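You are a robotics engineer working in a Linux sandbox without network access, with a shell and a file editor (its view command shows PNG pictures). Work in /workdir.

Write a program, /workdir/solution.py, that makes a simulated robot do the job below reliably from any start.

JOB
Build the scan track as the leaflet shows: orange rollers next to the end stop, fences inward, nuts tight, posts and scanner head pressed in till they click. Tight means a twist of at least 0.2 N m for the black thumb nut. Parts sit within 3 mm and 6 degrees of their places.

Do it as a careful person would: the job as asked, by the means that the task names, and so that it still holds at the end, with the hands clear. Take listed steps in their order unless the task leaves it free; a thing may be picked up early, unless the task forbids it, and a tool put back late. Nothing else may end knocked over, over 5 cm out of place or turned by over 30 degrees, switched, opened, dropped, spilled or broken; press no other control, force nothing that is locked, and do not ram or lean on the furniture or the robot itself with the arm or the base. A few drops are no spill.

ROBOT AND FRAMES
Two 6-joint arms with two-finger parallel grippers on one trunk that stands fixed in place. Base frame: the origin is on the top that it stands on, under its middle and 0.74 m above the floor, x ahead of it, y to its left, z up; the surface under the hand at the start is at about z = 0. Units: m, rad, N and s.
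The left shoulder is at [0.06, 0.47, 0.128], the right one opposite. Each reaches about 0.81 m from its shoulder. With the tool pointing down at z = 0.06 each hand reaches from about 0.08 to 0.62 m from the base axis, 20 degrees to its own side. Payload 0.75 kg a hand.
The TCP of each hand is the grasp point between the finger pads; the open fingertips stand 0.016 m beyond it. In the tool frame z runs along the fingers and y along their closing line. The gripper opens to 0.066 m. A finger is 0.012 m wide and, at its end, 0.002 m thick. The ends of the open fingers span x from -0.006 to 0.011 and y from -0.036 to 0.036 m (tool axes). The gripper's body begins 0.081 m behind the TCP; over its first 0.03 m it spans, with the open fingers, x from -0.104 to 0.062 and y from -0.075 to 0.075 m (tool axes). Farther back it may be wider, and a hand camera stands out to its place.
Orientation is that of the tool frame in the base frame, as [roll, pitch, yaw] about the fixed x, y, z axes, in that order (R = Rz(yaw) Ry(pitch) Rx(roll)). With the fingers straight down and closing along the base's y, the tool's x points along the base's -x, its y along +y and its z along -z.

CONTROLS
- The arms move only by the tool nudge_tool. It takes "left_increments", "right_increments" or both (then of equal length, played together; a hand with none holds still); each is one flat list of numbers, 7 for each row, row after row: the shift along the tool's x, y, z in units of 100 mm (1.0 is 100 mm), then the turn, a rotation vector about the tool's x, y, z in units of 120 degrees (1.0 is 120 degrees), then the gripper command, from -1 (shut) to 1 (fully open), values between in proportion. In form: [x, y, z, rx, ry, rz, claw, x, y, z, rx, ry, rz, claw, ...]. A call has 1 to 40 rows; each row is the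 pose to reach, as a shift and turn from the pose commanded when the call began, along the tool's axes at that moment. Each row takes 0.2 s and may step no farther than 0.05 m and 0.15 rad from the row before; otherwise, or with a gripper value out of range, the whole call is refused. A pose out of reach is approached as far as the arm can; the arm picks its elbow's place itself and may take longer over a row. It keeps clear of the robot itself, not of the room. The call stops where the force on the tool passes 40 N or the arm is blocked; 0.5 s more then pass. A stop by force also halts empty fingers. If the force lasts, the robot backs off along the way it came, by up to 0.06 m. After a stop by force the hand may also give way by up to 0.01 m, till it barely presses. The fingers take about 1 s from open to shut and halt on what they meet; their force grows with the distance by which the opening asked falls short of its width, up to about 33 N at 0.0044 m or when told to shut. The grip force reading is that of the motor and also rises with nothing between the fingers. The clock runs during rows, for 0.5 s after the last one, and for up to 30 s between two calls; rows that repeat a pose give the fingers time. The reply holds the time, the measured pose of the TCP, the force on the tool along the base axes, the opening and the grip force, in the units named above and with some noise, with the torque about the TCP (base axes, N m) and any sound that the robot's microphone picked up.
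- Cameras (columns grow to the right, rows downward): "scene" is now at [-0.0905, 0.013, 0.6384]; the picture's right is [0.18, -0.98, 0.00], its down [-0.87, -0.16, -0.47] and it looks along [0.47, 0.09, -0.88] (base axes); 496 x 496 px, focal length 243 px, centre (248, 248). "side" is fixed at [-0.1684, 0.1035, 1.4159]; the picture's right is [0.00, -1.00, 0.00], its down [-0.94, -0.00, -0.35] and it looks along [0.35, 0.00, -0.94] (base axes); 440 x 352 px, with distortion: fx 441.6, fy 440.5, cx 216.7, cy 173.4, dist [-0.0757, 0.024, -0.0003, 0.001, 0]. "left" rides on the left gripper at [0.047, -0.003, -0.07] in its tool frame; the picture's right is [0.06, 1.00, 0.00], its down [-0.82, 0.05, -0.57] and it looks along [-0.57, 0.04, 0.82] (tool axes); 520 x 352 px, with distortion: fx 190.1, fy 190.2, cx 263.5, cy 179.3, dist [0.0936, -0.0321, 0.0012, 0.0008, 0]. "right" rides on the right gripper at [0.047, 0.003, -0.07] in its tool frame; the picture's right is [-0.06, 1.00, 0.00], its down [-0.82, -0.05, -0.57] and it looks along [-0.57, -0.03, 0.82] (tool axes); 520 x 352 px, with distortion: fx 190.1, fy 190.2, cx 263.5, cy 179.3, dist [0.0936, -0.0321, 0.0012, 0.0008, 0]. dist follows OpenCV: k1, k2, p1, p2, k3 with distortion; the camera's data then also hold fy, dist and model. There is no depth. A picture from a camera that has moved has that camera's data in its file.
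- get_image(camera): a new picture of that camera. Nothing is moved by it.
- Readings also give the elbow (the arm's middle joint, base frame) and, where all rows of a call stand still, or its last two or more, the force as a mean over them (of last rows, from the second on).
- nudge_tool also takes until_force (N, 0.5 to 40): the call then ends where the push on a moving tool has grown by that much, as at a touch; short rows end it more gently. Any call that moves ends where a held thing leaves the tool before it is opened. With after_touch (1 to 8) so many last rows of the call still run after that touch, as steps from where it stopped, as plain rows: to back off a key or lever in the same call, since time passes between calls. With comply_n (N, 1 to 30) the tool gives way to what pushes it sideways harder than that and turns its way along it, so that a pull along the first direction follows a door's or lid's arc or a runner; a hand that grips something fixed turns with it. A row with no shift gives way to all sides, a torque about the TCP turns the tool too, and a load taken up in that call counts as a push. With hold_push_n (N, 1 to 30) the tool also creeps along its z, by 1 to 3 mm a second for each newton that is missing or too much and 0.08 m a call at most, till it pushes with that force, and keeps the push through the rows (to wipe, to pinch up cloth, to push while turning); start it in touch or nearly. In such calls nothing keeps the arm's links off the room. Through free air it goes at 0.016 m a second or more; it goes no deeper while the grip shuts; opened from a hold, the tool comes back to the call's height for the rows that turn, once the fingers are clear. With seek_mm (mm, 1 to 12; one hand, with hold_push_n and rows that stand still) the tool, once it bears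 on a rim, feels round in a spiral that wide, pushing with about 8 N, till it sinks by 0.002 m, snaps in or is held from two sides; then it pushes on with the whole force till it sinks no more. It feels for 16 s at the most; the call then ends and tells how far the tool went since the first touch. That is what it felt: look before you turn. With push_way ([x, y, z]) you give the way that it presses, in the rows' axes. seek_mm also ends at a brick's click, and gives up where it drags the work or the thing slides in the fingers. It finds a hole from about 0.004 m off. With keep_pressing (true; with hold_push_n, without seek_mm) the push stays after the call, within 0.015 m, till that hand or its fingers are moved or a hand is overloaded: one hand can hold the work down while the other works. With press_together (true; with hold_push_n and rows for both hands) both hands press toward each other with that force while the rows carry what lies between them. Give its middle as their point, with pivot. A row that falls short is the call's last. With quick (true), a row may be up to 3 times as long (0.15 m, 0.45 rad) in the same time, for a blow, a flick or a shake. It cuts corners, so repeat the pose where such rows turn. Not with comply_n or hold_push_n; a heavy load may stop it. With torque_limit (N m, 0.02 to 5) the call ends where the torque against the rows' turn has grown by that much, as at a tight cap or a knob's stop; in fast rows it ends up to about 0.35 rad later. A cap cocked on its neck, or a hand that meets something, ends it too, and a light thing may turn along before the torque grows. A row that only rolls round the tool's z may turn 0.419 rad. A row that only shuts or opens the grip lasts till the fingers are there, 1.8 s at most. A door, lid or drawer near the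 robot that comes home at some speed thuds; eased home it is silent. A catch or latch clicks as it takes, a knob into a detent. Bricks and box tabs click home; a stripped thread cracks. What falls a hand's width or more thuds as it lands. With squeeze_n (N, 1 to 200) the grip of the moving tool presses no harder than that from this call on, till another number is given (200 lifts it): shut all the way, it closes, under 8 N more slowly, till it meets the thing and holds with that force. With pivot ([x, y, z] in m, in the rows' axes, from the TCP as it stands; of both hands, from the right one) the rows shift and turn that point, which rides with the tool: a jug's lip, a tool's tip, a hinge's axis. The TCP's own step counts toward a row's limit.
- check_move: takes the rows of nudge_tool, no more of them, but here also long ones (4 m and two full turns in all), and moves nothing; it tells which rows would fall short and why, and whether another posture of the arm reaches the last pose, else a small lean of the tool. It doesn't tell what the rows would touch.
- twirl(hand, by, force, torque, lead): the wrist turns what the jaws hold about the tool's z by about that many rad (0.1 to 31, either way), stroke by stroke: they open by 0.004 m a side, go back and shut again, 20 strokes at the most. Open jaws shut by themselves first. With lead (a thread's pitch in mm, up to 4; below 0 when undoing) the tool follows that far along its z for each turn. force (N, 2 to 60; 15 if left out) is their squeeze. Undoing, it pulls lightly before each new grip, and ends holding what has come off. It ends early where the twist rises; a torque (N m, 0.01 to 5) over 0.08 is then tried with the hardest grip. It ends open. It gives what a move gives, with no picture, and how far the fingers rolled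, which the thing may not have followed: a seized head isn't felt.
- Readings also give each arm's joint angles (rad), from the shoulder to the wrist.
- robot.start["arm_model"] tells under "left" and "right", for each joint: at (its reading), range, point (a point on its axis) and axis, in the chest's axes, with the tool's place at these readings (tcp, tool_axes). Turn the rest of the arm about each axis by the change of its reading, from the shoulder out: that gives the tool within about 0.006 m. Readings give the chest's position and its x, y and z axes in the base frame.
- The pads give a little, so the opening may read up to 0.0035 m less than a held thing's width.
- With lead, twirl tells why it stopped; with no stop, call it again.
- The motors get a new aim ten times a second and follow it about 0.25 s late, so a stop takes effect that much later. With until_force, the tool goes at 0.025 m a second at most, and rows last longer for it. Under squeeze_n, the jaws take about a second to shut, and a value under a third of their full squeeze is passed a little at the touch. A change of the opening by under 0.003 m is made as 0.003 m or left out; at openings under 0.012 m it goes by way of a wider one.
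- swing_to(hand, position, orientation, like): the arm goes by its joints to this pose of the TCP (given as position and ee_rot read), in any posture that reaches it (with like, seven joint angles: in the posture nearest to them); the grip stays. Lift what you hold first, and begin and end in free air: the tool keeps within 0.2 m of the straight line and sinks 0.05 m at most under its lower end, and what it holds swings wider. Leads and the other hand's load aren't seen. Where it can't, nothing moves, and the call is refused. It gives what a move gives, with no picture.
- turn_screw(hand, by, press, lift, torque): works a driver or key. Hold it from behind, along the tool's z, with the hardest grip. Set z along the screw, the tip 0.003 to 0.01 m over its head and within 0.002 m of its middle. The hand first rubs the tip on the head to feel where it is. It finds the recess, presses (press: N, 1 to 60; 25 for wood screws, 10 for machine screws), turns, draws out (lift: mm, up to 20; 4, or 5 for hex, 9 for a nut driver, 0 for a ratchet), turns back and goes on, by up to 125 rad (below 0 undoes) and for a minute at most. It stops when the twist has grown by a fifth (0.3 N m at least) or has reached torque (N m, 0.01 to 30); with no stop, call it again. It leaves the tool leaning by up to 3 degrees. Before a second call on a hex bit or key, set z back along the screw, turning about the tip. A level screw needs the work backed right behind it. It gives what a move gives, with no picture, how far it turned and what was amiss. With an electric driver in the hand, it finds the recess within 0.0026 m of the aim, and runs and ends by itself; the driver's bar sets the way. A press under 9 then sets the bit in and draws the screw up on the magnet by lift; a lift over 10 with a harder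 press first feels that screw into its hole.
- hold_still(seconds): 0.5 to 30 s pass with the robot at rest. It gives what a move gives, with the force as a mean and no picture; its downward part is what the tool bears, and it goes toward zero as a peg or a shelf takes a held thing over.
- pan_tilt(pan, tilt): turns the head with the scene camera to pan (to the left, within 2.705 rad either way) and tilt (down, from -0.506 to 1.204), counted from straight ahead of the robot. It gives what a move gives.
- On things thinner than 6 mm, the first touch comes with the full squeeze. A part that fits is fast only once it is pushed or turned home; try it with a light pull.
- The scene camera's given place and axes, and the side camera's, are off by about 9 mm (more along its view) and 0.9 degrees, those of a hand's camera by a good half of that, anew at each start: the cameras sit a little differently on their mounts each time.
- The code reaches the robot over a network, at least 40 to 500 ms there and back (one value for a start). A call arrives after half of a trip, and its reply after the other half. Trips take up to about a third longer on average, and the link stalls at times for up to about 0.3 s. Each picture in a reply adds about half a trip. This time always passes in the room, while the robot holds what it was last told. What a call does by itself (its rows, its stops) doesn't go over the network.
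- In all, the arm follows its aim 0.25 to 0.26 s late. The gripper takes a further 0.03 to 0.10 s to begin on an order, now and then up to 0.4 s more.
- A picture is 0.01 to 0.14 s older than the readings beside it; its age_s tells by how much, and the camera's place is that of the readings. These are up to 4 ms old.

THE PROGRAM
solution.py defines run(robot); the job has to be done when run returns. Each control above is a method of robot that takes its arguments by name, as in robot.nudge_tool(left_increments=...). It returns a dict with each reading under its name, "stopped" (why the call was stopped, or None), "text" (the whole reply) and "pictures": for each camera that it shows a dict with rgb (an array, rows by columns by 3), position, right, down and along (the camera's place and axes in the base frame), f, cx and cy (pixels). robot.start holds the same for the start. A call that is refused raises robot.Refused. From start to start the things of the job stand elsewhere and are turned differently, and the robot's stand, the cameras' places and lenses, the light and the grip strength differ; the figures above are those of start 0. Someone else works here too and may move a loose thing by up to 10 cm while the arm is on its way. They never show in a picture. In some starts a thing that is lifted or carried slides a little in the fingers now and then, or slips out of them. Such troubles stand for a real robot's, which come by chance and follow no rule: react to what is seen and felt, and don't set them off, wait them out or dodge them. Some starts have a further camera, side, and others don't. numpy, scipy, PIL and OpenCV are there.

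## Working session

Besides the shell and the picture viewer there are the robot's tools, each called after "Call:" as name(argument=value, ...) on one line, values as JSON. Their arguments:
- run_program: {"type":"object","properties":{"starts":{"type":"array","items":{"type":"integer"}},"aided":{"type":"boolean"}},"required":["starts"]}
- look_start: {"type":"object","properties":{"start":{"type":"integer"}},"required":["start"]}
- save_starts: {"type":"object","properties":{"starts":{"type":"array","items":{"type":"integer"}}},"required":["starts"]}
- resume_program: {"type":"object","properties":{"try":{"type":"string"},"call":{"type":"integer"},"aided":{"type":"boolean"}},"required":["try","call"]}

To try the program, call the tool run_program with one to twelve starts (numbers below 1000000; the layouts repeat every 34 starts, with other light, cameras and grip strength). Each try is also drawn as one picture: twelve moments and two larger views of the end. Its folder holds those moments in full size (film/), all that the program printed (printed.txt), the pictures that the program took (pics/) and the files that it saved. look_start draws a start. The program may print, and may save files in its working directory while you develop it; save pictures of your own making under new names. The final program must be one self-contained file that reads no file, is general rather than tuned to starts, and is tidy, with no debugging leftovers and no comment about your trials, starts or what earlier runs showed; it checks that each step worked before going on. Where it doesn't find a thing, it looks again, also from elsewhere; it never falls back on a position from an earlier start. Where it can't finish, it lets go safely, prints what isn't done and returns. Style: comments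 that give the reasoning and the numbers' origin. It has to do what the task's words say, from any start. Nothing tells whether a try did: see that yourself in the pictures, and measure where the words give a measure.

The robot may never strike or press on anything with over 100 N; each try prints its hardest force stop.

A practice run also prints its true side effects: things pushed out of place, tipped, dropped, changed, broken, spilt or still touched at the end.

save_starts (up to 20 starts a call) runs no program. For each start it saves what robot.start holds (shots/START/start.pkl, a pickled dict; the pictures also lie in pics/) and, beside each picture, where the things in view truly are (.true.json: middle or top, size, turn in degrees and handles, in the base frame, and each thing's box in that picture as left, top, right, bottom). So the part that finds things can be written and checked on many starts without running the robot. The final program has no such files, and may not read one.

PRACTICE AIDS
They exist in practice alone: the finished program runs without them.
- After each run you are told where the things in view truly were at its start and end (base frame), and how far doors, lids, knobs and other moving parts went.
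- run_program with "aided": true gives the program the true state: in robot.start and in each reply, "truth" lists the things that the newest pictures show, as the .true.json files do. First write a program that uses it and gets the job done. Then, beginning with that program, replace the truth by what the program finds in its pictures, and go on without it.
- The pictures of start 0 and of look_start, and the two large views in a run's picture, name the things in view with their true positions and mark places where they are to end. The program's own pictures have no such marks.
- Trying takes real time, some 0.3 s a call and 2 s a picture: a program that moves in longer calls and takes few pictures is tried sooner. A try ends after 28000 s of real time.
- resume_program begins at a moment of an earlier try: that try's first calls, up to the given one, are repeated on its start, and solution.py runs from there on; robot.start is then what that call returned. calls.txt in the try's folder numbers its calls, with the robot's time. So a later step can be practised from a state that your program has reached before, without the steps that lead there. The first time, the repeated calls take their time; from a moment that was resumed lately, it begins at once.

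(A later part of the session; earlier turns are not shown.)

View /workdir/view/a.png

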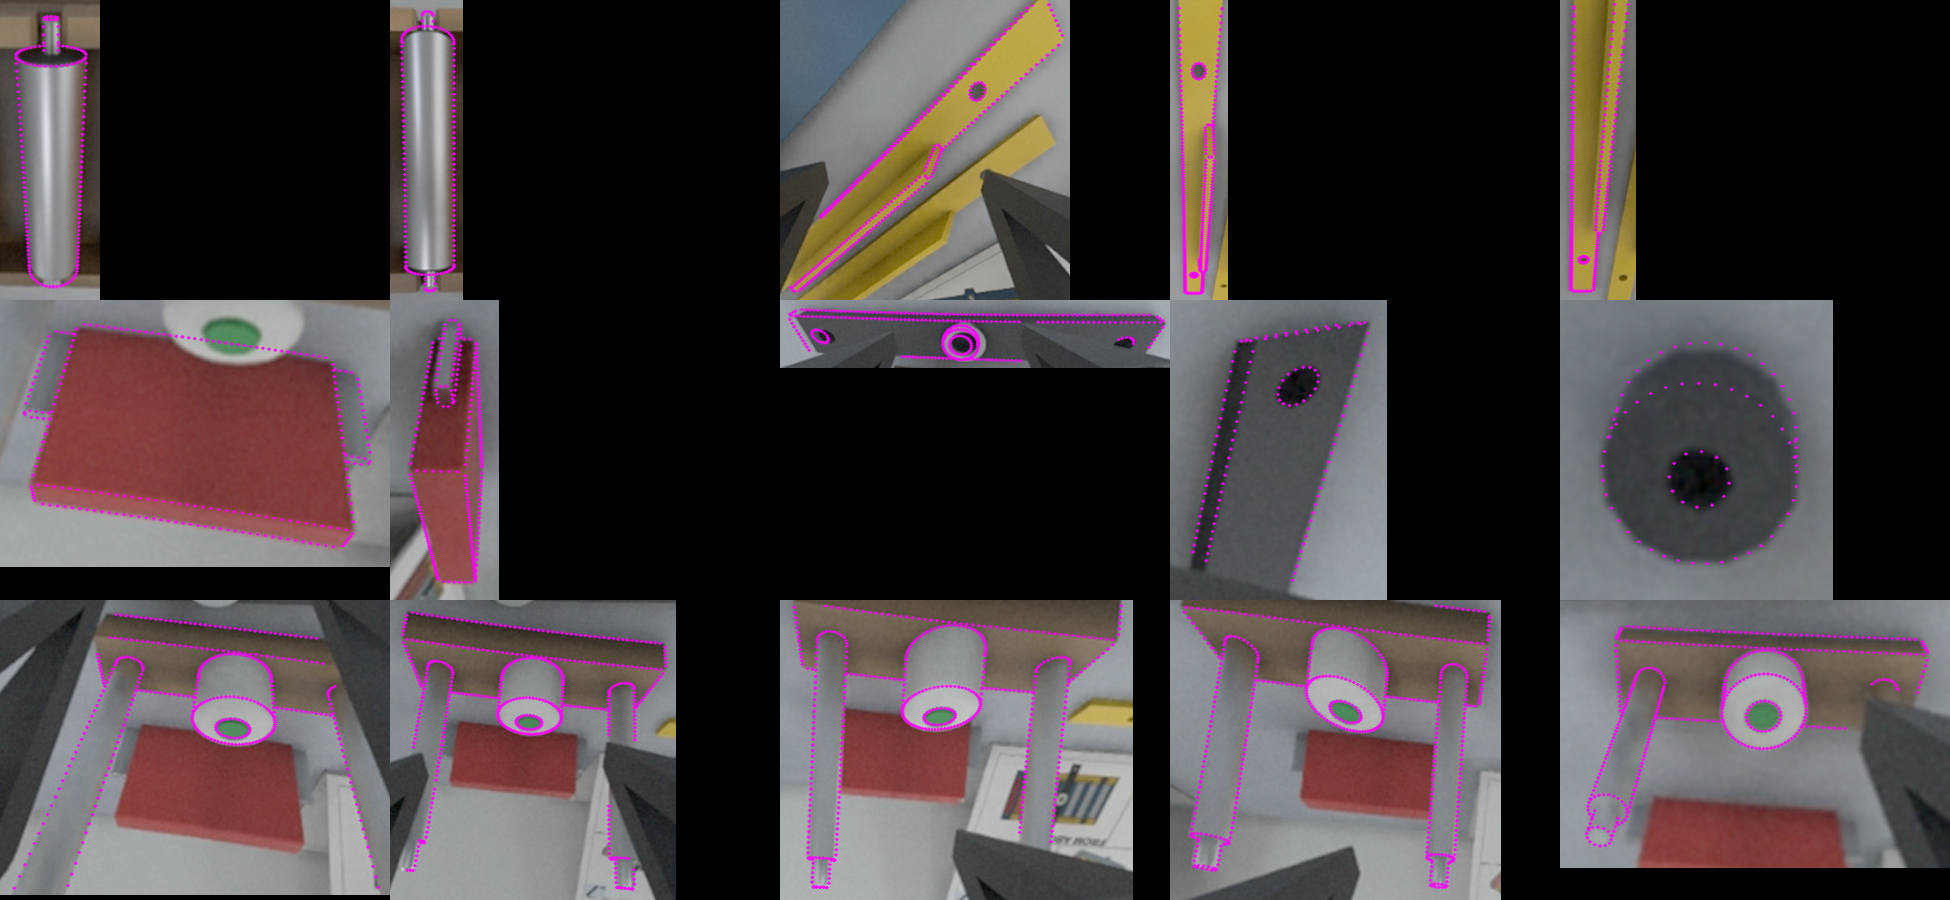

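View /workdir/view/b.png

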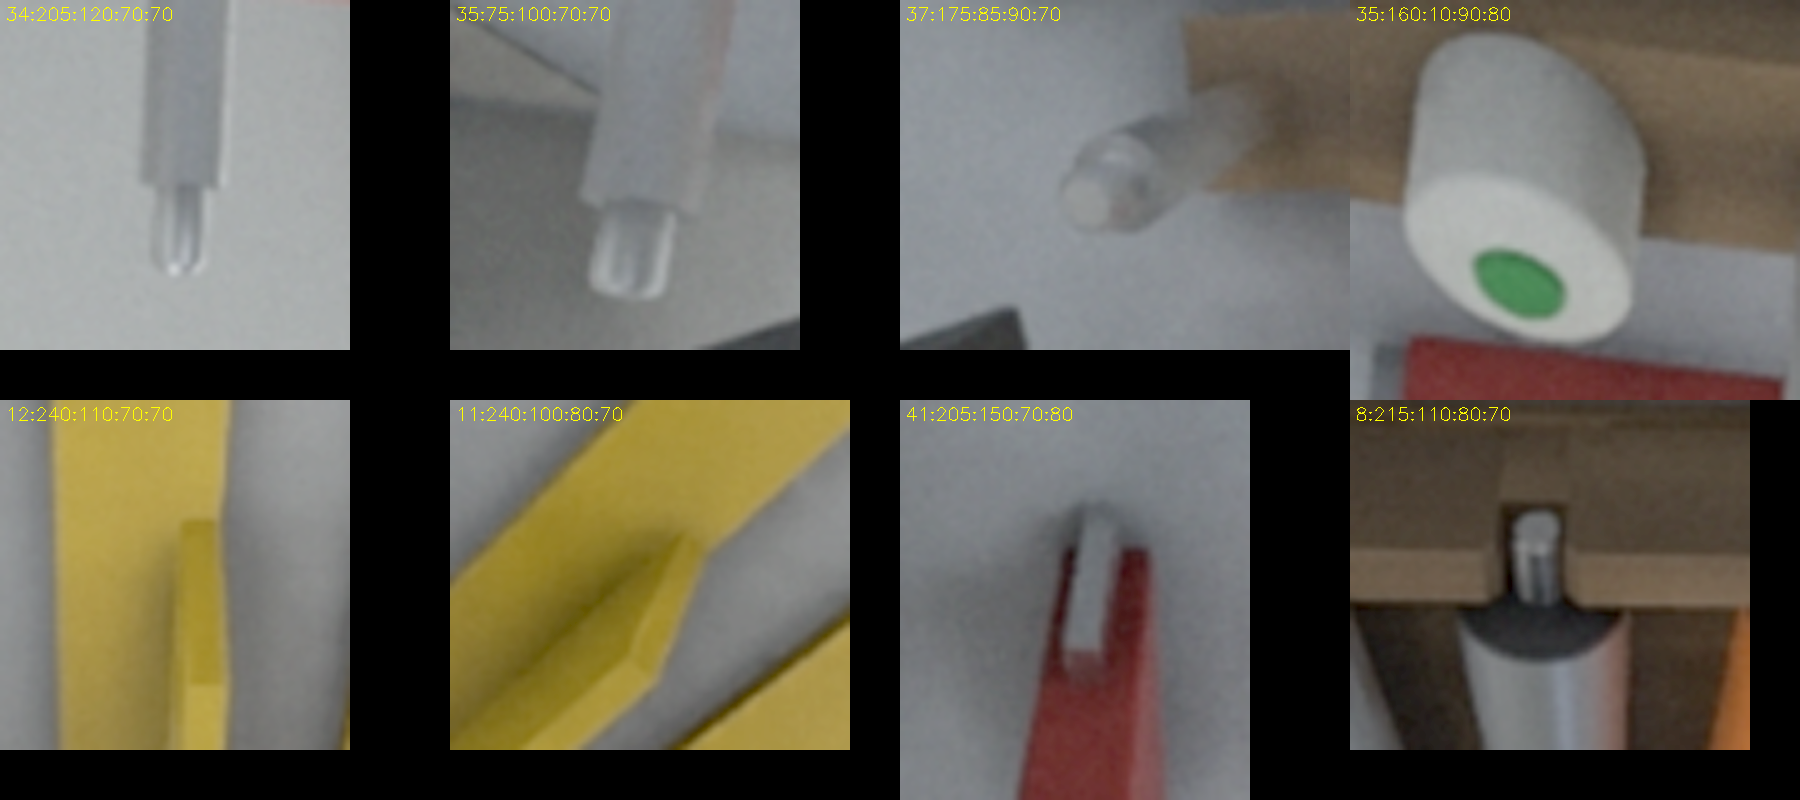

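```bash
cd /workdir && ls -la . dev tools runs shots | head -150
```

```text
.:
total 48
drwxr-xr-x  9 agent agent 4096 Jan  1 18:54 .
drwxr-xr-x 22 root  root  4096 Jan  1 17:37 ..
drwxr-xr-x  2 agent agent 4096 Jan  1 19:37 dev
drwxr-xr-x  2 agent agent 4096 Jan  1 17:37 pics
drwxr-xr-x  8 agent agent 4096 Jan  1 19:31 runs
drwxr-xr-x 36 agent agent 4096 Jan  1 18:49 shots
-rw-r--r--  1 agent agent 4473 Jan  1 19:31 solution.py
drwxr-xr-x  3 agent agent 4096 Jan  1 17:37 start0
drwxr-xr-x  2 agent agent 4096 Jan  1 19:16 tools
drwxr-xr-x  2 agent agent 4096 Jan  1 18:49 view

dev:
total 496
drwxr-xr-x 2 agent agent   4096 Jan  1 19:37 .
drwxr-xr-x 9 agent agent   4096 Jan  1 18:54 ..
-rw-r--r-- 1 agent agent 374845 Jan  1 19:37 C5.pkl
-rw-r--r-- 1 agent agent   5044 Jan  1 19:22 Ts.pkl
-rw-r--r-- 1 agent agent   4798 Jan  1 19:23 Ts2.pkl
-rw-r--r-- 1 agent agent   1678 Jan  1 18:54 base0.py
-rw-r--r-- 1 agent agent  33112 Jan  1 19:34 cal.pkl
-rw-r--r-- 1 agent agent   2689 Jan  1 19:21 f1.py
-rw-r--r-- 1 agent agent    595 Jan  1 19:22 f2.py
-rw-r--r-- 1 agent agent    385 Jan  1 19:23 k1.py
-rw-r--r-- 1 agent agent   1705 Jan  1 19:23 k2.py
-rw-r--r-- 1 agent agent    776 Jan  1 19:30 k3.py
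-rw-r--r-- 1 agent agent   1109 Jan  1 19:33 k4.py
-rw-r--r-- 1 agent agent    313 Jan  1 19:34 k5.py
-rw-r--r-- 1 agent agent   1931 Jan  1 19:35 k6.py
-rw-r--r-- 1 agent agent   2186 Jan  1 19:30 kin0.py
-rw-r--r-- 1 agent agent   1038 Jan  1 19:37 m1.py
-rw-r--r-- 1 agent agent   4619 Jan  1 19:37 m2.py
-rw-r--r-- 1 agent agent   1118 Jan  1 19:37 m3.py
-rw-r--r-- 1 agent agent   9847 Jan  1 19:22 vis0.py

runs:
total 32
drwxr-xr-x 8 agent agent 4096 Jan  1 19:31 .
drwxr-xr-x 9 agent agent 4096 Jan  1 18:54 ..
drwxr-xr-x 4 agent agent 4096 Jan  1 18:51 003_start0
drwxr-xr-x 4 agent agent 4096 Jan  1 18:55 004_start0
drwxr-xr-x 4 agent agent 4096 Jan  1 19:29 005_start0
drwxr-xr-x 4 agent agent 4096 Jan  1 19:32 006_start16
drwxr-xr-x 4 agent agent 4096 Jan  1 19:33 006_start5
drwxr-xr-x 4 agent agent 4096 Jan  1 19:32 006_start8

shots:
total 144
drwxr-xr-x 36 agent agent 4096 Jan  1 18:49 .
drwxr-xr-x  9 agent agent 4096 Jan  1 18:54 ..
drwxr-xr-x  3 agent agent 4096 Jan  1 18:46 0
drwxr-xr-x  3 agent agent 4096 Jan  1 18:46 1
drwxr-xr-x  3 agent agent 4096 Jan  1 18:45 10
drwxr-xr-x  3 agent agent 4096 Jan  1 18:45 11
drwxr-xr-x  3 agent agent 4096 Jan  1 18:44 12
drwxr-xr-x  3 agent agent 4096 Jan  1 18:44 13
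drwxr-xr-x  3 agent agent 4096 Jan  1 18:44 14
drwxr-xr-x  3 agent agent 4096 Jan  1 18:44 15
drwxr-xr-x  3 agent agent 4096 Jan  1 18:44 16
drwxr-xr-x  3 agent agent 4096 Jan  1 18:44 17
drwxr-xr-x  3 agent agent 4096 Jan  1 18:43 18
drwxr-xr-x  3 agent agent 4096 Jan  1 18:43 19
drwxr-xr-x  3 agent agent 4096 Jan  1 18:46 2
drwxr-xr-x  3 agent agent 4096 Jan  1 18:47 20
drwxr-xr-x  3 agent agent 4096 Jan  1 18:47 21
drwxr-xr-x  3 agent agent 4096 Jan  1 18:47 22
drwxr-xr-x  3 agent agent 4096 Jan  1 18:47 23
drwxr-xr-x  3 agent agent 4096 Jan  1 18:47 24
drwxr-xr-x  3 agent agent 4096 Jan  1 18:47 25
drwxr-xr-x  3 agent agent 4096 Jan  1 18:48 26
drwxr-xr-x  3 agent agent 4096 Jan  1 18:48 27
drwxr-xr-x  3 agent agent 4096 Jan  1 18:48 28
drwxr-xr-x  3 agent agent 4096 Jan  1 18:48 29
drwxr-xr-x  3 agent agent 4096 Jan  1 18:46 3
drwxr-xr-x  3 agent agent 4096 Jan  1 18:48 30
drwxr-xr-x  3 agent agent 4096 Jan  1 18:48 31
drwxr-xr-x  3 agent agent 4096 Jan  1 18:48 32
drwxr-xr-x  3 agent agent 4096 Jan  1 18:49 33
drwxr-xr-x  3 agent agent 4096 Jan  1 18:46 4
drwxr-xr-x  3 agent agent 4096 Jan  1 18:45 5
drwxr-xr-x  3 agent agent 4096 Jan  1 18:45 6
drwxr-xr-x  3 agent agent 4096 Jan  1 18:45 7
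drwxr-xr-x  3 agent agent 4096 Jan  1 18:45 8
drwxr-xr-x  3 agent agent 4096 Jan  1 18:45 9

tools:
total 20
drwxr-xr-x 2 agent agent 4096 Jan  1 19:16 .
drwxr-xr-x 9 agent agent 4096 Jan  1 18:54 ..
-rw-r--r-- 1 agent agent  788 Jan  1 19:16 crop.py
-rw-r--r-- 1 agent agent  638 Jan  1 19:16 mont.py
-rw-r--r-- 1 agent agent  263 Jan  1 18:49 up.py
```

```bash
cd /workdir && cat dev/vis0.py dev/kin0.py dev/f1.py
```

```text
import numpy as np, cv2, pickle
from scipy.spatial.transform import Rotation as Rot
from scipy.optimize import least_squares
def T_(p=(0,0,0),R=None):
    T=np.eye(4); T[:3,3]=p
    if R is not None: T[:3,:3]=R
    return T
def rv(w): return cv2.Rodrigues(np.array(w,float))[0]
def Rz(a): return rv([0,0,a])
def ex(x): return T_(x[:3],rv(x[3:6]))
def lg(T): return np.r_[T[:3,3],Rot.from_matrix(T[:3,:3]).as_rotvec()]
def inv(T): return T_(-T[:3,:3].T@T[:3,3],T[:3,:3].T)
def ap(T,P): return np.asarray(P)@T[:3,:3].T+T[:3,3]
def tool(r,h): return T_(r[h+'_position'],Rot.from_euler('xyz',r[h+'_ee_rot']).as_matrix())
class Pic:
    def __init__(s,d):
        s.rgb=d['rgb']; s.h,s.w=s.rgb.shape[:2]
        R=np.array([d['right'],d['down'],d['along']]).T; u,_,v=np.linalg.svd(R)
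        s.T=T_(d['position'],u@v); s.f=np.array([d['f'],d.get('fy',d['f'])]); s.c=np.array([d['cx'],d['cy']])
        s.k=np.array(d.get('dist',np.zeros(5)),float)
        s.sm=cv2.GaussianBlur(np.sqrt(s.rgb.astype(np.float32)*255),(0,0),0.7)
    def px(s,P):
        z=np.maximum(P[...,2],1e-3); x=P[...,0]/z; y=P[...,1]/z; r=np.minimum(x*x+y*y,3.0); k=s.k
        g=1+k[0]*r+k[1]*r*r
        return np.stack([x*g+2*k[2]*x*y+k[3]*(r+2*x*x),y*g+k[2]*(r+2*y*y)+2*k[3]*x*y],-1)*s.f+s.c-0.5*s.half
    half=0
    def ray(s,uv):
        uv=np.asarray(uv,float); t=(uv-s.c)/s.f; n=t.copy()
        for _ in range(20):
            n+=(uv-s.px(np.concatenate([n,np.ones(n.shape[:-1]+(1,))],-1)))/s.f*0.9
        return np.concatenate([n,np.ones(n.shape[:-1]+(1,))],-1)
class Shape:
    def __init__(s): s.segs=[]; s.circ=[]; s.cyls=[]; s.sol=[]
    def line(s,*P,closed=False):
        P=list(P)+([P[0]] if closed else [])
        for a,b in zip(P[:-1],P[1:]): s.segs.append((np.array(a,float),np.array(b,float)))
    def solid_box(s,lo,hi):
        lo,hi=np.minimum(lo,hi),np.maximum(lo,hi)
        s.sol.append((np.r_[np.eye(3),-np.eye(3)],np.r_[hi,-lo]))
    def solid_pts(s,P):
        from scipy.spatial import ConvexHull
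        e=np.unique(np.round(ConvexHull(P).equations,7),axis=0); s.sol.append((e[:,:3],-e[:,3]))
    def box(s,lo,hi):
        s.solid_box(lo,hi); (a,b,c),(d,e,f)=lo,hi
        for z in(c,f): s.line((a,b,z),(d,b,z),(d,e,z),(a,e,z),closed=True)
        for x in(a,d):
            for y in(b,e): s.line((x,y,c),(x,y,f))
    def circle(s,c,r,ax=2): s.circ.append((np.array(c,float),r,ax))
    def cyl(s,c,r,l,ax=2,rims=(1,1),solid=True):
        c=np.array(c,float); e=np.eye(3)[ax]; s.cyls.append((c,r,l,ax))
        for k in(0,1):
            if rims[k]: s.circle(c+e*l*k,r,ax)
        if solid:
            a=np.arange(16)*np.pi/8; n=np.cos(a)[:,None]*np.eye(3)[(ax+1)%3]+np.sin(a)[:,None]*np.eye(3)[(ax+2)%3]
            s.sol.append((np.r_[n,[e],[-e]],np.r_[n@c+r*0.98,e@c+l,-e@c]))
    def points(s,eye,counts=None,step=0.003):
        P=[];D=[];C=[];it=iter(counts) if counts is not None else None
        def cnt(l):
            n=next(it) if it else max(2,int(l/step)); C.append(n); return n
        segs=list(s.segs)
        for c,r,l,ax in s.cyls:
            e=np.eye(3)[ax]; v=eye-c; v=v-e*(v@e); d=np.linalg.norm(v); v/=d; w=np.cross(e,v); k=min(r/d,0.999)
            for sg in(1,-1):
                o=c+r*(k*v+sg*np.sqrt(1-k*k)*w); segs.append((o,o+e*l))
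        for a,b in segs:
            l=np.linalg.norm(b-a); n=cnt(l); t=(np.arange(n)+1)/(n+1)
            P.append(a+t[:,None]*(b-a)); D.append(np.tile((b-a)/l,(n,1)))
        for c,r,ax in s.circ:
            n=cnt(max(2*np.pi*r*1.5,12*step)); a=np.arange(n)*2*np.pi/n; u,v=np.eye(3)[(ax+1)%3],np.eye(3)[(ax+2)%3]
            P.append(c+r*(np.cos(a)[:,None]*u+np.sin(a)[:,None]*v)); D.append(-np.sin(a)[:,None]*u+np.cos(a)[:,None]*v)
        return np.concatenate(P),np.concatenate(D),C
    def hides(s,eye,P,m=0.0002):
        hid=np.zeros(len(P),bool); V=P-eye
        for n,d in s.sol:
            den=V@n.T; num=d-m-n@eye
            with np.errstate(divide='ignore',invalid='ignore'): t=num/den
            t0=np.where(den<0,t,0).max(1); t1=np.where(den>0,t,1).min(1)
            hid|=(t0<np.minimum(t1,1))&~((den==0)&(num<0)).any(1)
        return hid
def edges(pic,uv,nn,R,K=4,thr=2.0):
    t=np.arange(-R-1,R+1.01,0.5); tt=np.c_[-nn[:,1],nn[:,0]]; pr=0
    for o in(-1,0,1):
        q=(uv+o*tt)[:,None]+t[None,:,None]*nn[:,None]
        pr=pr+cv2.remap(pic.sm,q[...,0].astype(np.float32),q[...,1].astype(np.float32),cv2.INTER_LINEAR,borderMode=cv2.BORDER_REPLICATE)/3
    g=np.linalg.norm(pr[:,2:]-pr[:,:-2],axis=2); t=t[1:-1]
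    a,b,c=g[:,:-2],g[:,1:-1],g[:,2:]
    st=np.where((b>a)&(b>=c)&(b>thr),b,0); off=t[1:-1]+0.25*(a-c)/np.minimum(a-2*b+c,-1e-6)
    i=np.argsort(-st,1)[:,:K]
    return np.take_along_axis(off,i,1),np.take_along_axis(st,i,1)
def observe(pic,Tco,shape,R,mask=None,others=(),step=0.003):
    eye=inv(Tco)[:3,3]; P,D,C=shape.points(eye,step=step); Pc=ap(Tco,P)
    uv=pic.px(Pc); t=pic.px(ap(Tco,P+1e-4*D))-uv; tl=np.linalg.norm(t,axis=1)
    ok=(Pc[:,2]>0.02)&(uv>3).all(1)&(uv<[pic.w-4,pic.h-4]).all(1)&((Pc[:,:2]**2).sum(1)<2.9*Pc[:,2]**2)&(tl*Pc[:,2]/1e-4/pic.f[0]>0.3)
    i=np.nonzero(ok)[0]; i=i[~shape.hides(eye,P[i])]
    for To,sh in others: i=i[~sh.hides(inv(To)[:3,3],ap(inv(To),Pc[i]))]
    if mask is not None: i=i[~mask[uv[i,1].astype(int),uv[i,0].astype(int)]]
    if len(i)==0: return None
    n=np.c_[-t[i,1],t[i,0]]/tl[i,None]; off,st=edges(pic,uv[i],n,R)
    return dict(i=i,P=P[i],uv=uv[i],n=n,off=off,st=st,C=C,eye=eye)
def pick(o,uv,sig):
    d=((uv-o['uv'])*o['n']).sum(1)[:,None]-o['off']
    w=o['st']/(o['st']+8)/(1+(d/sig)**2)**2; k=w.argmax(1); j=np.arange(len(k))
    return o['off'][j,k],w[j,k]
def fit(pic,Tco,shape,mask=None,sched=((14,6),(10,4),(6,2),(4,1),(3,0.7)),others=(),prior=(0.03,0.2)):
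    for R,sig in sched:
        o=observe(pic,Tco,shape,R,mask,others)
        for _ in range(5):
            Pc=ap(Tco,o['P']); uv=pic.px(Pc); off,w=pick(o,uv,sig); r=((uv-o['uv'])*o['n']).sum(1)-off
            G=np.stack([((pic.px(Pc+e*1e-5)-uv)*o['n']).sum(1)/1e-5 for e in np.eye(3)],1); J=np.c_[G,np.cross(Pc,G)]
            H=J.T@(J*w[:,None])+np.diag(np.repeat(1/np.array(prior)**2,3)); Tco=ex(-np.linalg.solve(H,J.T@(w*r)))@Tco
    return Tco,float(w.mean()),o
def draw(pic,items,sc=3,box=None,gamma=0.6):
    im=cv2.resize(pic.rgb[:,:,::-1],None,fx=sc,fy=sc,interpolation=cv2.INTER_CUBIC); im=(255*(im/255.)**gamma).astype(np.uint8)
    for uv,col in items:
        for u,v in (np.asarray(uv)+0.5)*sc-0.5: cv2.circle(im,(int(u*16),int(v*16)),16,col,-1,cv2.LINE_AA,4)
    if box: im=im[int(box[1]*sc):int((box[1]+box[3])*sc),int(box[0]*sc):int((box[0]+box[2])*sc)]
    return im
def grid(ims,cols):
    H=max(i.shape[0] for i in ims);W=max(i.shape[1] for i in ims)
    ims=[cv2.copyMakeBorder(i,0,H-i.shape[0],0,W-i.shape[1],0) for i in ims]
    while len(ims)%cols: ims.append(ims[0]*0)
    return np.vstack([np.hstack(ims[i:i+cols]) for i in range(0,len(ims),cols)])
def bundle(pics,Ts,mk,par,free,masks,R=3,sig=0.8,iters=4,verbose=True,pp=None):
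    """joint fit of shape parameters (mm) and the poses"""
    for it in range(iters):
        sh=mk(par); shs=[mk({**par,k:par[k]+0.01}) for k in free]; n=len(free); N=n+6*len(pics)
        H=np.zeros((N,N)); g=np.zeros(N); ws=[]
        for j,(pic,T) in enumerate(zip(pics,Ts)):
            o=observe(pic,T,sh,R,masks[j])
            if o is None: continue
            Pc=ap(T,o['P']); uv=pic.px(Pc); off,w=pick(o,uv,sig); r=-off; ws.append(w.mean())
            G=np.stack([((pic.px(Pc+e*1e-5)-uv)*o['n']).sum(1)/1e-5 for e in np.eye(3)],1)
            Js=[(((s2.points(o['eye'],o['C'])[0][o['i']]-o['P'])@T[:3,:3].T)*G).sum(1)/0.01 for s2 in shs]
            J=np.c_[np.array(Js).T,G,np.cross(Pc,G)]; ix=np.r_[np.arange(n),n+6*j+np.arange(6)]
            H[np.ix_(ix,ix)]+=J.T@(J*w[:,None]); g[ix]+=J.T@(w*r)
        H+=np.diag(np.r_[np.full(n,0.3),np.tile([1e4]*3+[100]*3,len(pics))]); x=-np.linalg.solve(H,g)*1.4
        par={**par,**{k:par[k]+x[i] for i,k in enumerate(free)}}; Ts=[ex(x[n+6*j:n+6*j+6])@T for j,T in enumerate(Ts)]
    if verbose: print({k:round(float(par[k]),2) for k in free},'w',np.round(ws,2))
    return par,Ts
def load(run):
    d=pickle.load(open(run+'/log.pkl','rb')); return d['start'],[e for e in d['log'] if e['kind']=='pic']
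def maps(pic):
    if not hasattr(pic,'E'):
        gx=cv2.Sobel(pic.sm,cv2.CV_32F,1,0)/8; gy=cv2.Sobel(pic.sm,cv2.CV_32F,0,1)/8
        a=(gx*gx).sum(2);b=(gx*gy).sum(2);c=(gy*gy).sum(2); mag=np.sqrt(a+c); th=0.5*np.arctan2(2*b,a-c)
        s=mag**2/(mag**2+36); pic.E={}
        base=[(s*np.cos(th-k*np.pi/8)**8).astype(np.float32) for k in range(8)]
        for r in(1,2,4): 
            ker=cv2.getStructuringElement(cv2.MORPH_ELLIPSE,(2*r-1,2*r-1))
            pic.E[r]=np.array([cv2.GaussianBlur(cv2.dilate(e,ker),(0,0),r*0.7) for e in base])
    return pic.E
def search(pic,Tco,shape,mask,sd,about=(0,0,0),n=3000,keep=4,seed=0):
    rng=np.random.default_rng(seed); E=maps(pic); o=observe(pic,Tco,shape,1,mask)
    j=rng.permutation(len(o['P']))[:250]; Pc=ap(Tco,o['P'][j])-about; k=np.round(np.arctan2(o['n'][j,1],o['n'][j,0])/(np.pi/8)).astype(int)%8
    def score(X,r):
        Q=(np.einsum('mij,nj->mni',Rot.from_rotvec(X[:,3:]).as_matrix(),Pc)+X[:,None,:3]+about).astype(np.float32)
        uv=np.round(pic.px(Q)).astype(int); ok=(uv>=0).all(2)&(uv<[pic.w,pic.h]).all(2); uv[~ok]=0
        ok&=~mask[uv[...,1],uv[...,0]]
        return np.where(ok,E[r][k,uv[...,1],uv[...,0]],0.2).mean(1)
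    sd=np.array(sd); X=rng.normal(size=(n,6))*sd
    for r,f in((4,0.25),(4,0.15),(2,0.08),(1,0)):
        s=score(X,r); top=X[np.argsort(-s)[:40]]; X=np.repeat(top,25,0)+rng.normal(size=(1000,6))*sd*f
    res=[]
    for x in top[:keep]:
        T=T_(about)@ex(x)@T_(-np.array(about))@Tco
        res.append(fit(pic,T,shape,mask,sched=((6,3),(4,1.5),(3,1))))
    return max(res,key=lambda r:r[1])
from f1 import *
np.set_printoptions(suppress=True,linewidth=200,precision=2)
def Ry(a): return rv([0,a,0])
SIDE={'left':1,'right':-1}
def fk(h,q,dl=np.zeros(6)):
    T=T_(np.array((0.06,0.47*SIDE[h],0.128))+dl[3:6],Rz(q[0])@Ry(q[1]))@T_((0.05955+dl[0],0,0.3+dl[1]),Ry(q[2]))@T_((0,0,0.3+dl[2]),Rz(q[3])@Ry(q[4])@Rz(q[5]))@T_((0,0,0.1997))
    return T
def ik(h,T):
    w=T[:3,3]-0.1997*T[:3,2]-(0.06,0.47*SIDE[h],0.128); q0=np.arctan2(w[1],w[0]); r=np.hypot(w[0],w[1]); L1=np.hypot(0.05955,0.3); al=np.arctan2(0.05955,0.3)
    e=np.arccos(np.clip((r*r+w[2]**2-L1**2-0.09)/(2*L1*0.3),-1,1)); q1=np.arctan2(r,w[2])-np.arctan2(0.3*np.sin(e),L1+0.3*np.cos(e))-al; q2=e+al
    M=(Rz(q0)@Ry(q1+q2)).T@T[:3,:3]
    return np.array([q0,q1,q2,np.arctan2(M[1,2],M[0,2]),np.arccos(M[2,2]),np.arctan2(M[2,1],-M[2,0])])
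def torques(q):
    re=0.3*np.sin(q[1])+0.06*np.cos(q[1]); rf=0.3*np.sin(q[1]+q[2]); R=Ry(q[1]+q[2]); R5=R@Rz(q[3]); z=(R5@Ry(q[4]))[:,2]
    m=np.cross(z,[0,0,-0.05]); t3=1.18*rf+m[1]
    return 9.81*np.array([0,2.0*re+t3,t3,m@R[:,2],m@R5[:,1],0])
def mount(start,h): return inv(tool(start,h))@Pic(start['pictures'][h]).T
def model(h,q,x,M,sg=0):
    return fk(h,q+x[:6]+x[12:18]*torques(q)+x[24:30]*sg,x[18:24])@M@ex(x[6:12])
def calib(h,Q,Ts,M,Tw,sd,SG=None,freeframe=(0.0005,0.0005,0.0002,0.001,0.001,0.008)):
    sd=np.r_[sd,freeframe]; fr=np.nonzero(sd)[0]
    if SG is None: SG=np.zeros((len(Q),6))
    def full(y): x=np.zeros(36); x[fr]=y*sd[fr]; return x
    def res(y):
        x=full(y); r=[]
        for q,T,sg in zip(Q,Ts,SG):
            d=lg(inv(model(h,q,x,M,sg))@Tw@ex(x[30:])@inv(T)); r.append(np.r_[d[:3]*1e3,np.degrees(d[3:])*5]/0.4)
        return np.r_[np.ravel(r),y]
    s=least_squares(res,np.zeros(len(fr)),loss='soft_l1',f_scale=2); x=full(s.x); r=s.fun[:6*len(Q)].reshape(-1,6)*0.4
    print('off',np.degrees(x[:6]),'cam',x[6:9]*1e3,np.degrees(x[9:12]),'sag',np.degrees(x[13:17]),'len',x[18:24]*1e3,'bl',np.degrees(x[24:30]),'fr',x[30:33]*1e3,np.degrees(x[33:]),'\n   rms',np.sqrt((r**2).mean(0))/[1,1,1,5,5,5])
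    return x
def SD(sag=0.005,ln=0,base=0,bl=0): return np.r_[[0.05]*6,[0.005]*3,[0.008]*3,0,sag,sag,sag*3,sag*3,0,[ln]*3,[base]*3,[bl]*6]
import sys; sys.path.insert(0,'dev')
from vis0 import *
st,P=load('runs/004_start0'); P=P[1:28]
pics=[Pic(e['pic']) for e in P]
med=np.median([p.rgb for p in pics],0); sd=np.median([np.abs(p.rgb-med) for p in pics],0).max(2)
mask=(med.max(2)<62)&(med[...,2]-med[...,0]<10); mask=cv2.dilate(cv2.morphologyEx(mask.astype(np.uint8),cv2.MORPH_OPEN,np.ones((3,3))),np.ones((9,9)))>0
def frame(p):
    q={k:v/1000 for k,v in p.items()}; s=Shape(); L=0.185; H=q['H']; yo=q['yo']; yi=q['yi']; ym=q['ym']; zf=q['zf']
    xs=[q['x0']+q['pitch']*i for i in range(7)]+[q['xe']]
    s.solid_box((-L,-yo,0),(L,yo,zf))
    for x in(-L,L):
        s.line((x,-yi,zf),(x,yi,zf)); s.line((x,-yo,0),(x,yo,0))
    for g in(1,-1):
        s.solid_box((-L,g*ym,0),(L,g*yo,H)); s.line((-L,g*yo,0),(-L,g*yo,H),(L,g*yo,H),(L,g*yo,0),closed=True)
        for x in(-L,L): s.line((x,g*yo,H),(x,g*yi,H),(x,g*yi,zf))
        a=-L; ac=-L
        for i,x in enumerate(xs):
            w=q['sw']/2 if i<7 else q['ew']/2; zb=q['zb'] if i<7 else q['eb']; c=q['ch']; cz=q['cz']
            s.solid_pts([(u,g*y,z) for y in(yi,ym) for u,z in((a,0),(a,H-cz),(ac,H),(x-w-c,H),(x-w,H-cz),(x-w,0))])
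            s.solid_box((x-w,g*yi,0),(x+w,g*ym,zb))
            s.line((ac,g*yi,H),(x-w-c,g*yi,H))
            s.line((x-w,g*yi,H-cz),(x-w,g*yi,zb),(x+w,g*yi,zb),(x+w,g*yi,H-cz))
            s.line((x-w-c,g*ym,H),(x+w+c,g*ym,H))
            for e in(-1,1):
                s.line((x+e*w,g*yi,H-cz),(x+e*w,g*ym,H-cz)); s.line((x+e*(w+c),g*yi,H),(x+e*(w+c),g*ym,H))
            a=x+w; ac=a+c
        s.solid_box((ac,g*yi,0),(L,g*ym,H)); s.line((ac,g*yi,H),(L,g*yi,H))
        e0,e1,eh=q['xa']-q['aw']/2,q['xa']+q['aw']/2,q['ah']; ye=q['ye']
        s.solid_box((e0,g*yo,0),(e1,g*ye,eh)); s.line((e0,g*yo,eh),(e0,g*ye,eh),(e1,g*ye,eh),(e1,g*yo,eh)); s.line((e0,g*ye,0),(e1,g*ye,0))
        for x in(e0,e1): s.line((x,g*ye,0),(x,g*ye,eh))
        s.circle((q['xa'],g*q['ya'],eh),q['ra'])
        for x in(q['s0'],q['s1']): s.cyl((x,g*q['ys'],H),q['rs'],q['st']-H,rims=(1,1))
    return s
par=dict(H=40,yo=89,yi=63,ym=76,zf=4,x0=-161,pitch=47,xe=161,sw=9,ew=7,zb=26,eb=6,ch=2,cz=2,xa=-20,aw=32,ah=25,ye=122,ya=105,ra=5,s0=-137,s1=98,ys=77,rs=4,st=58)
Tw=T_((0.235,0.196,0),Rz(np.pi))
if __name__=='__main__':
    sh=frame(par); Ts=[]
    for p in pics:
        T,w,o=fit(p,inv(p.T)@Tw,sh,mask,sched=((24,10),(18,8),(14,6),(10,4),(6,2),(4,1.5))); Ts.append(T)
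        d=lg(inv(p.T)@Tw@inv(T)); print(round(w,2),np.round(d[:3]*1e3,1),np.round(np.degrees(d[3:]),1))
    pickle.dump(Ts,open('dev/Ts.pkl','wb'))
    cv2.imwrite('view/a.png',grid([draw(pics[j],[(observe(pics[j],Ts[j],sh,2,mask)['uv'],(0,0,255))],1.8) for j in(0,1,4,10)],2))
```

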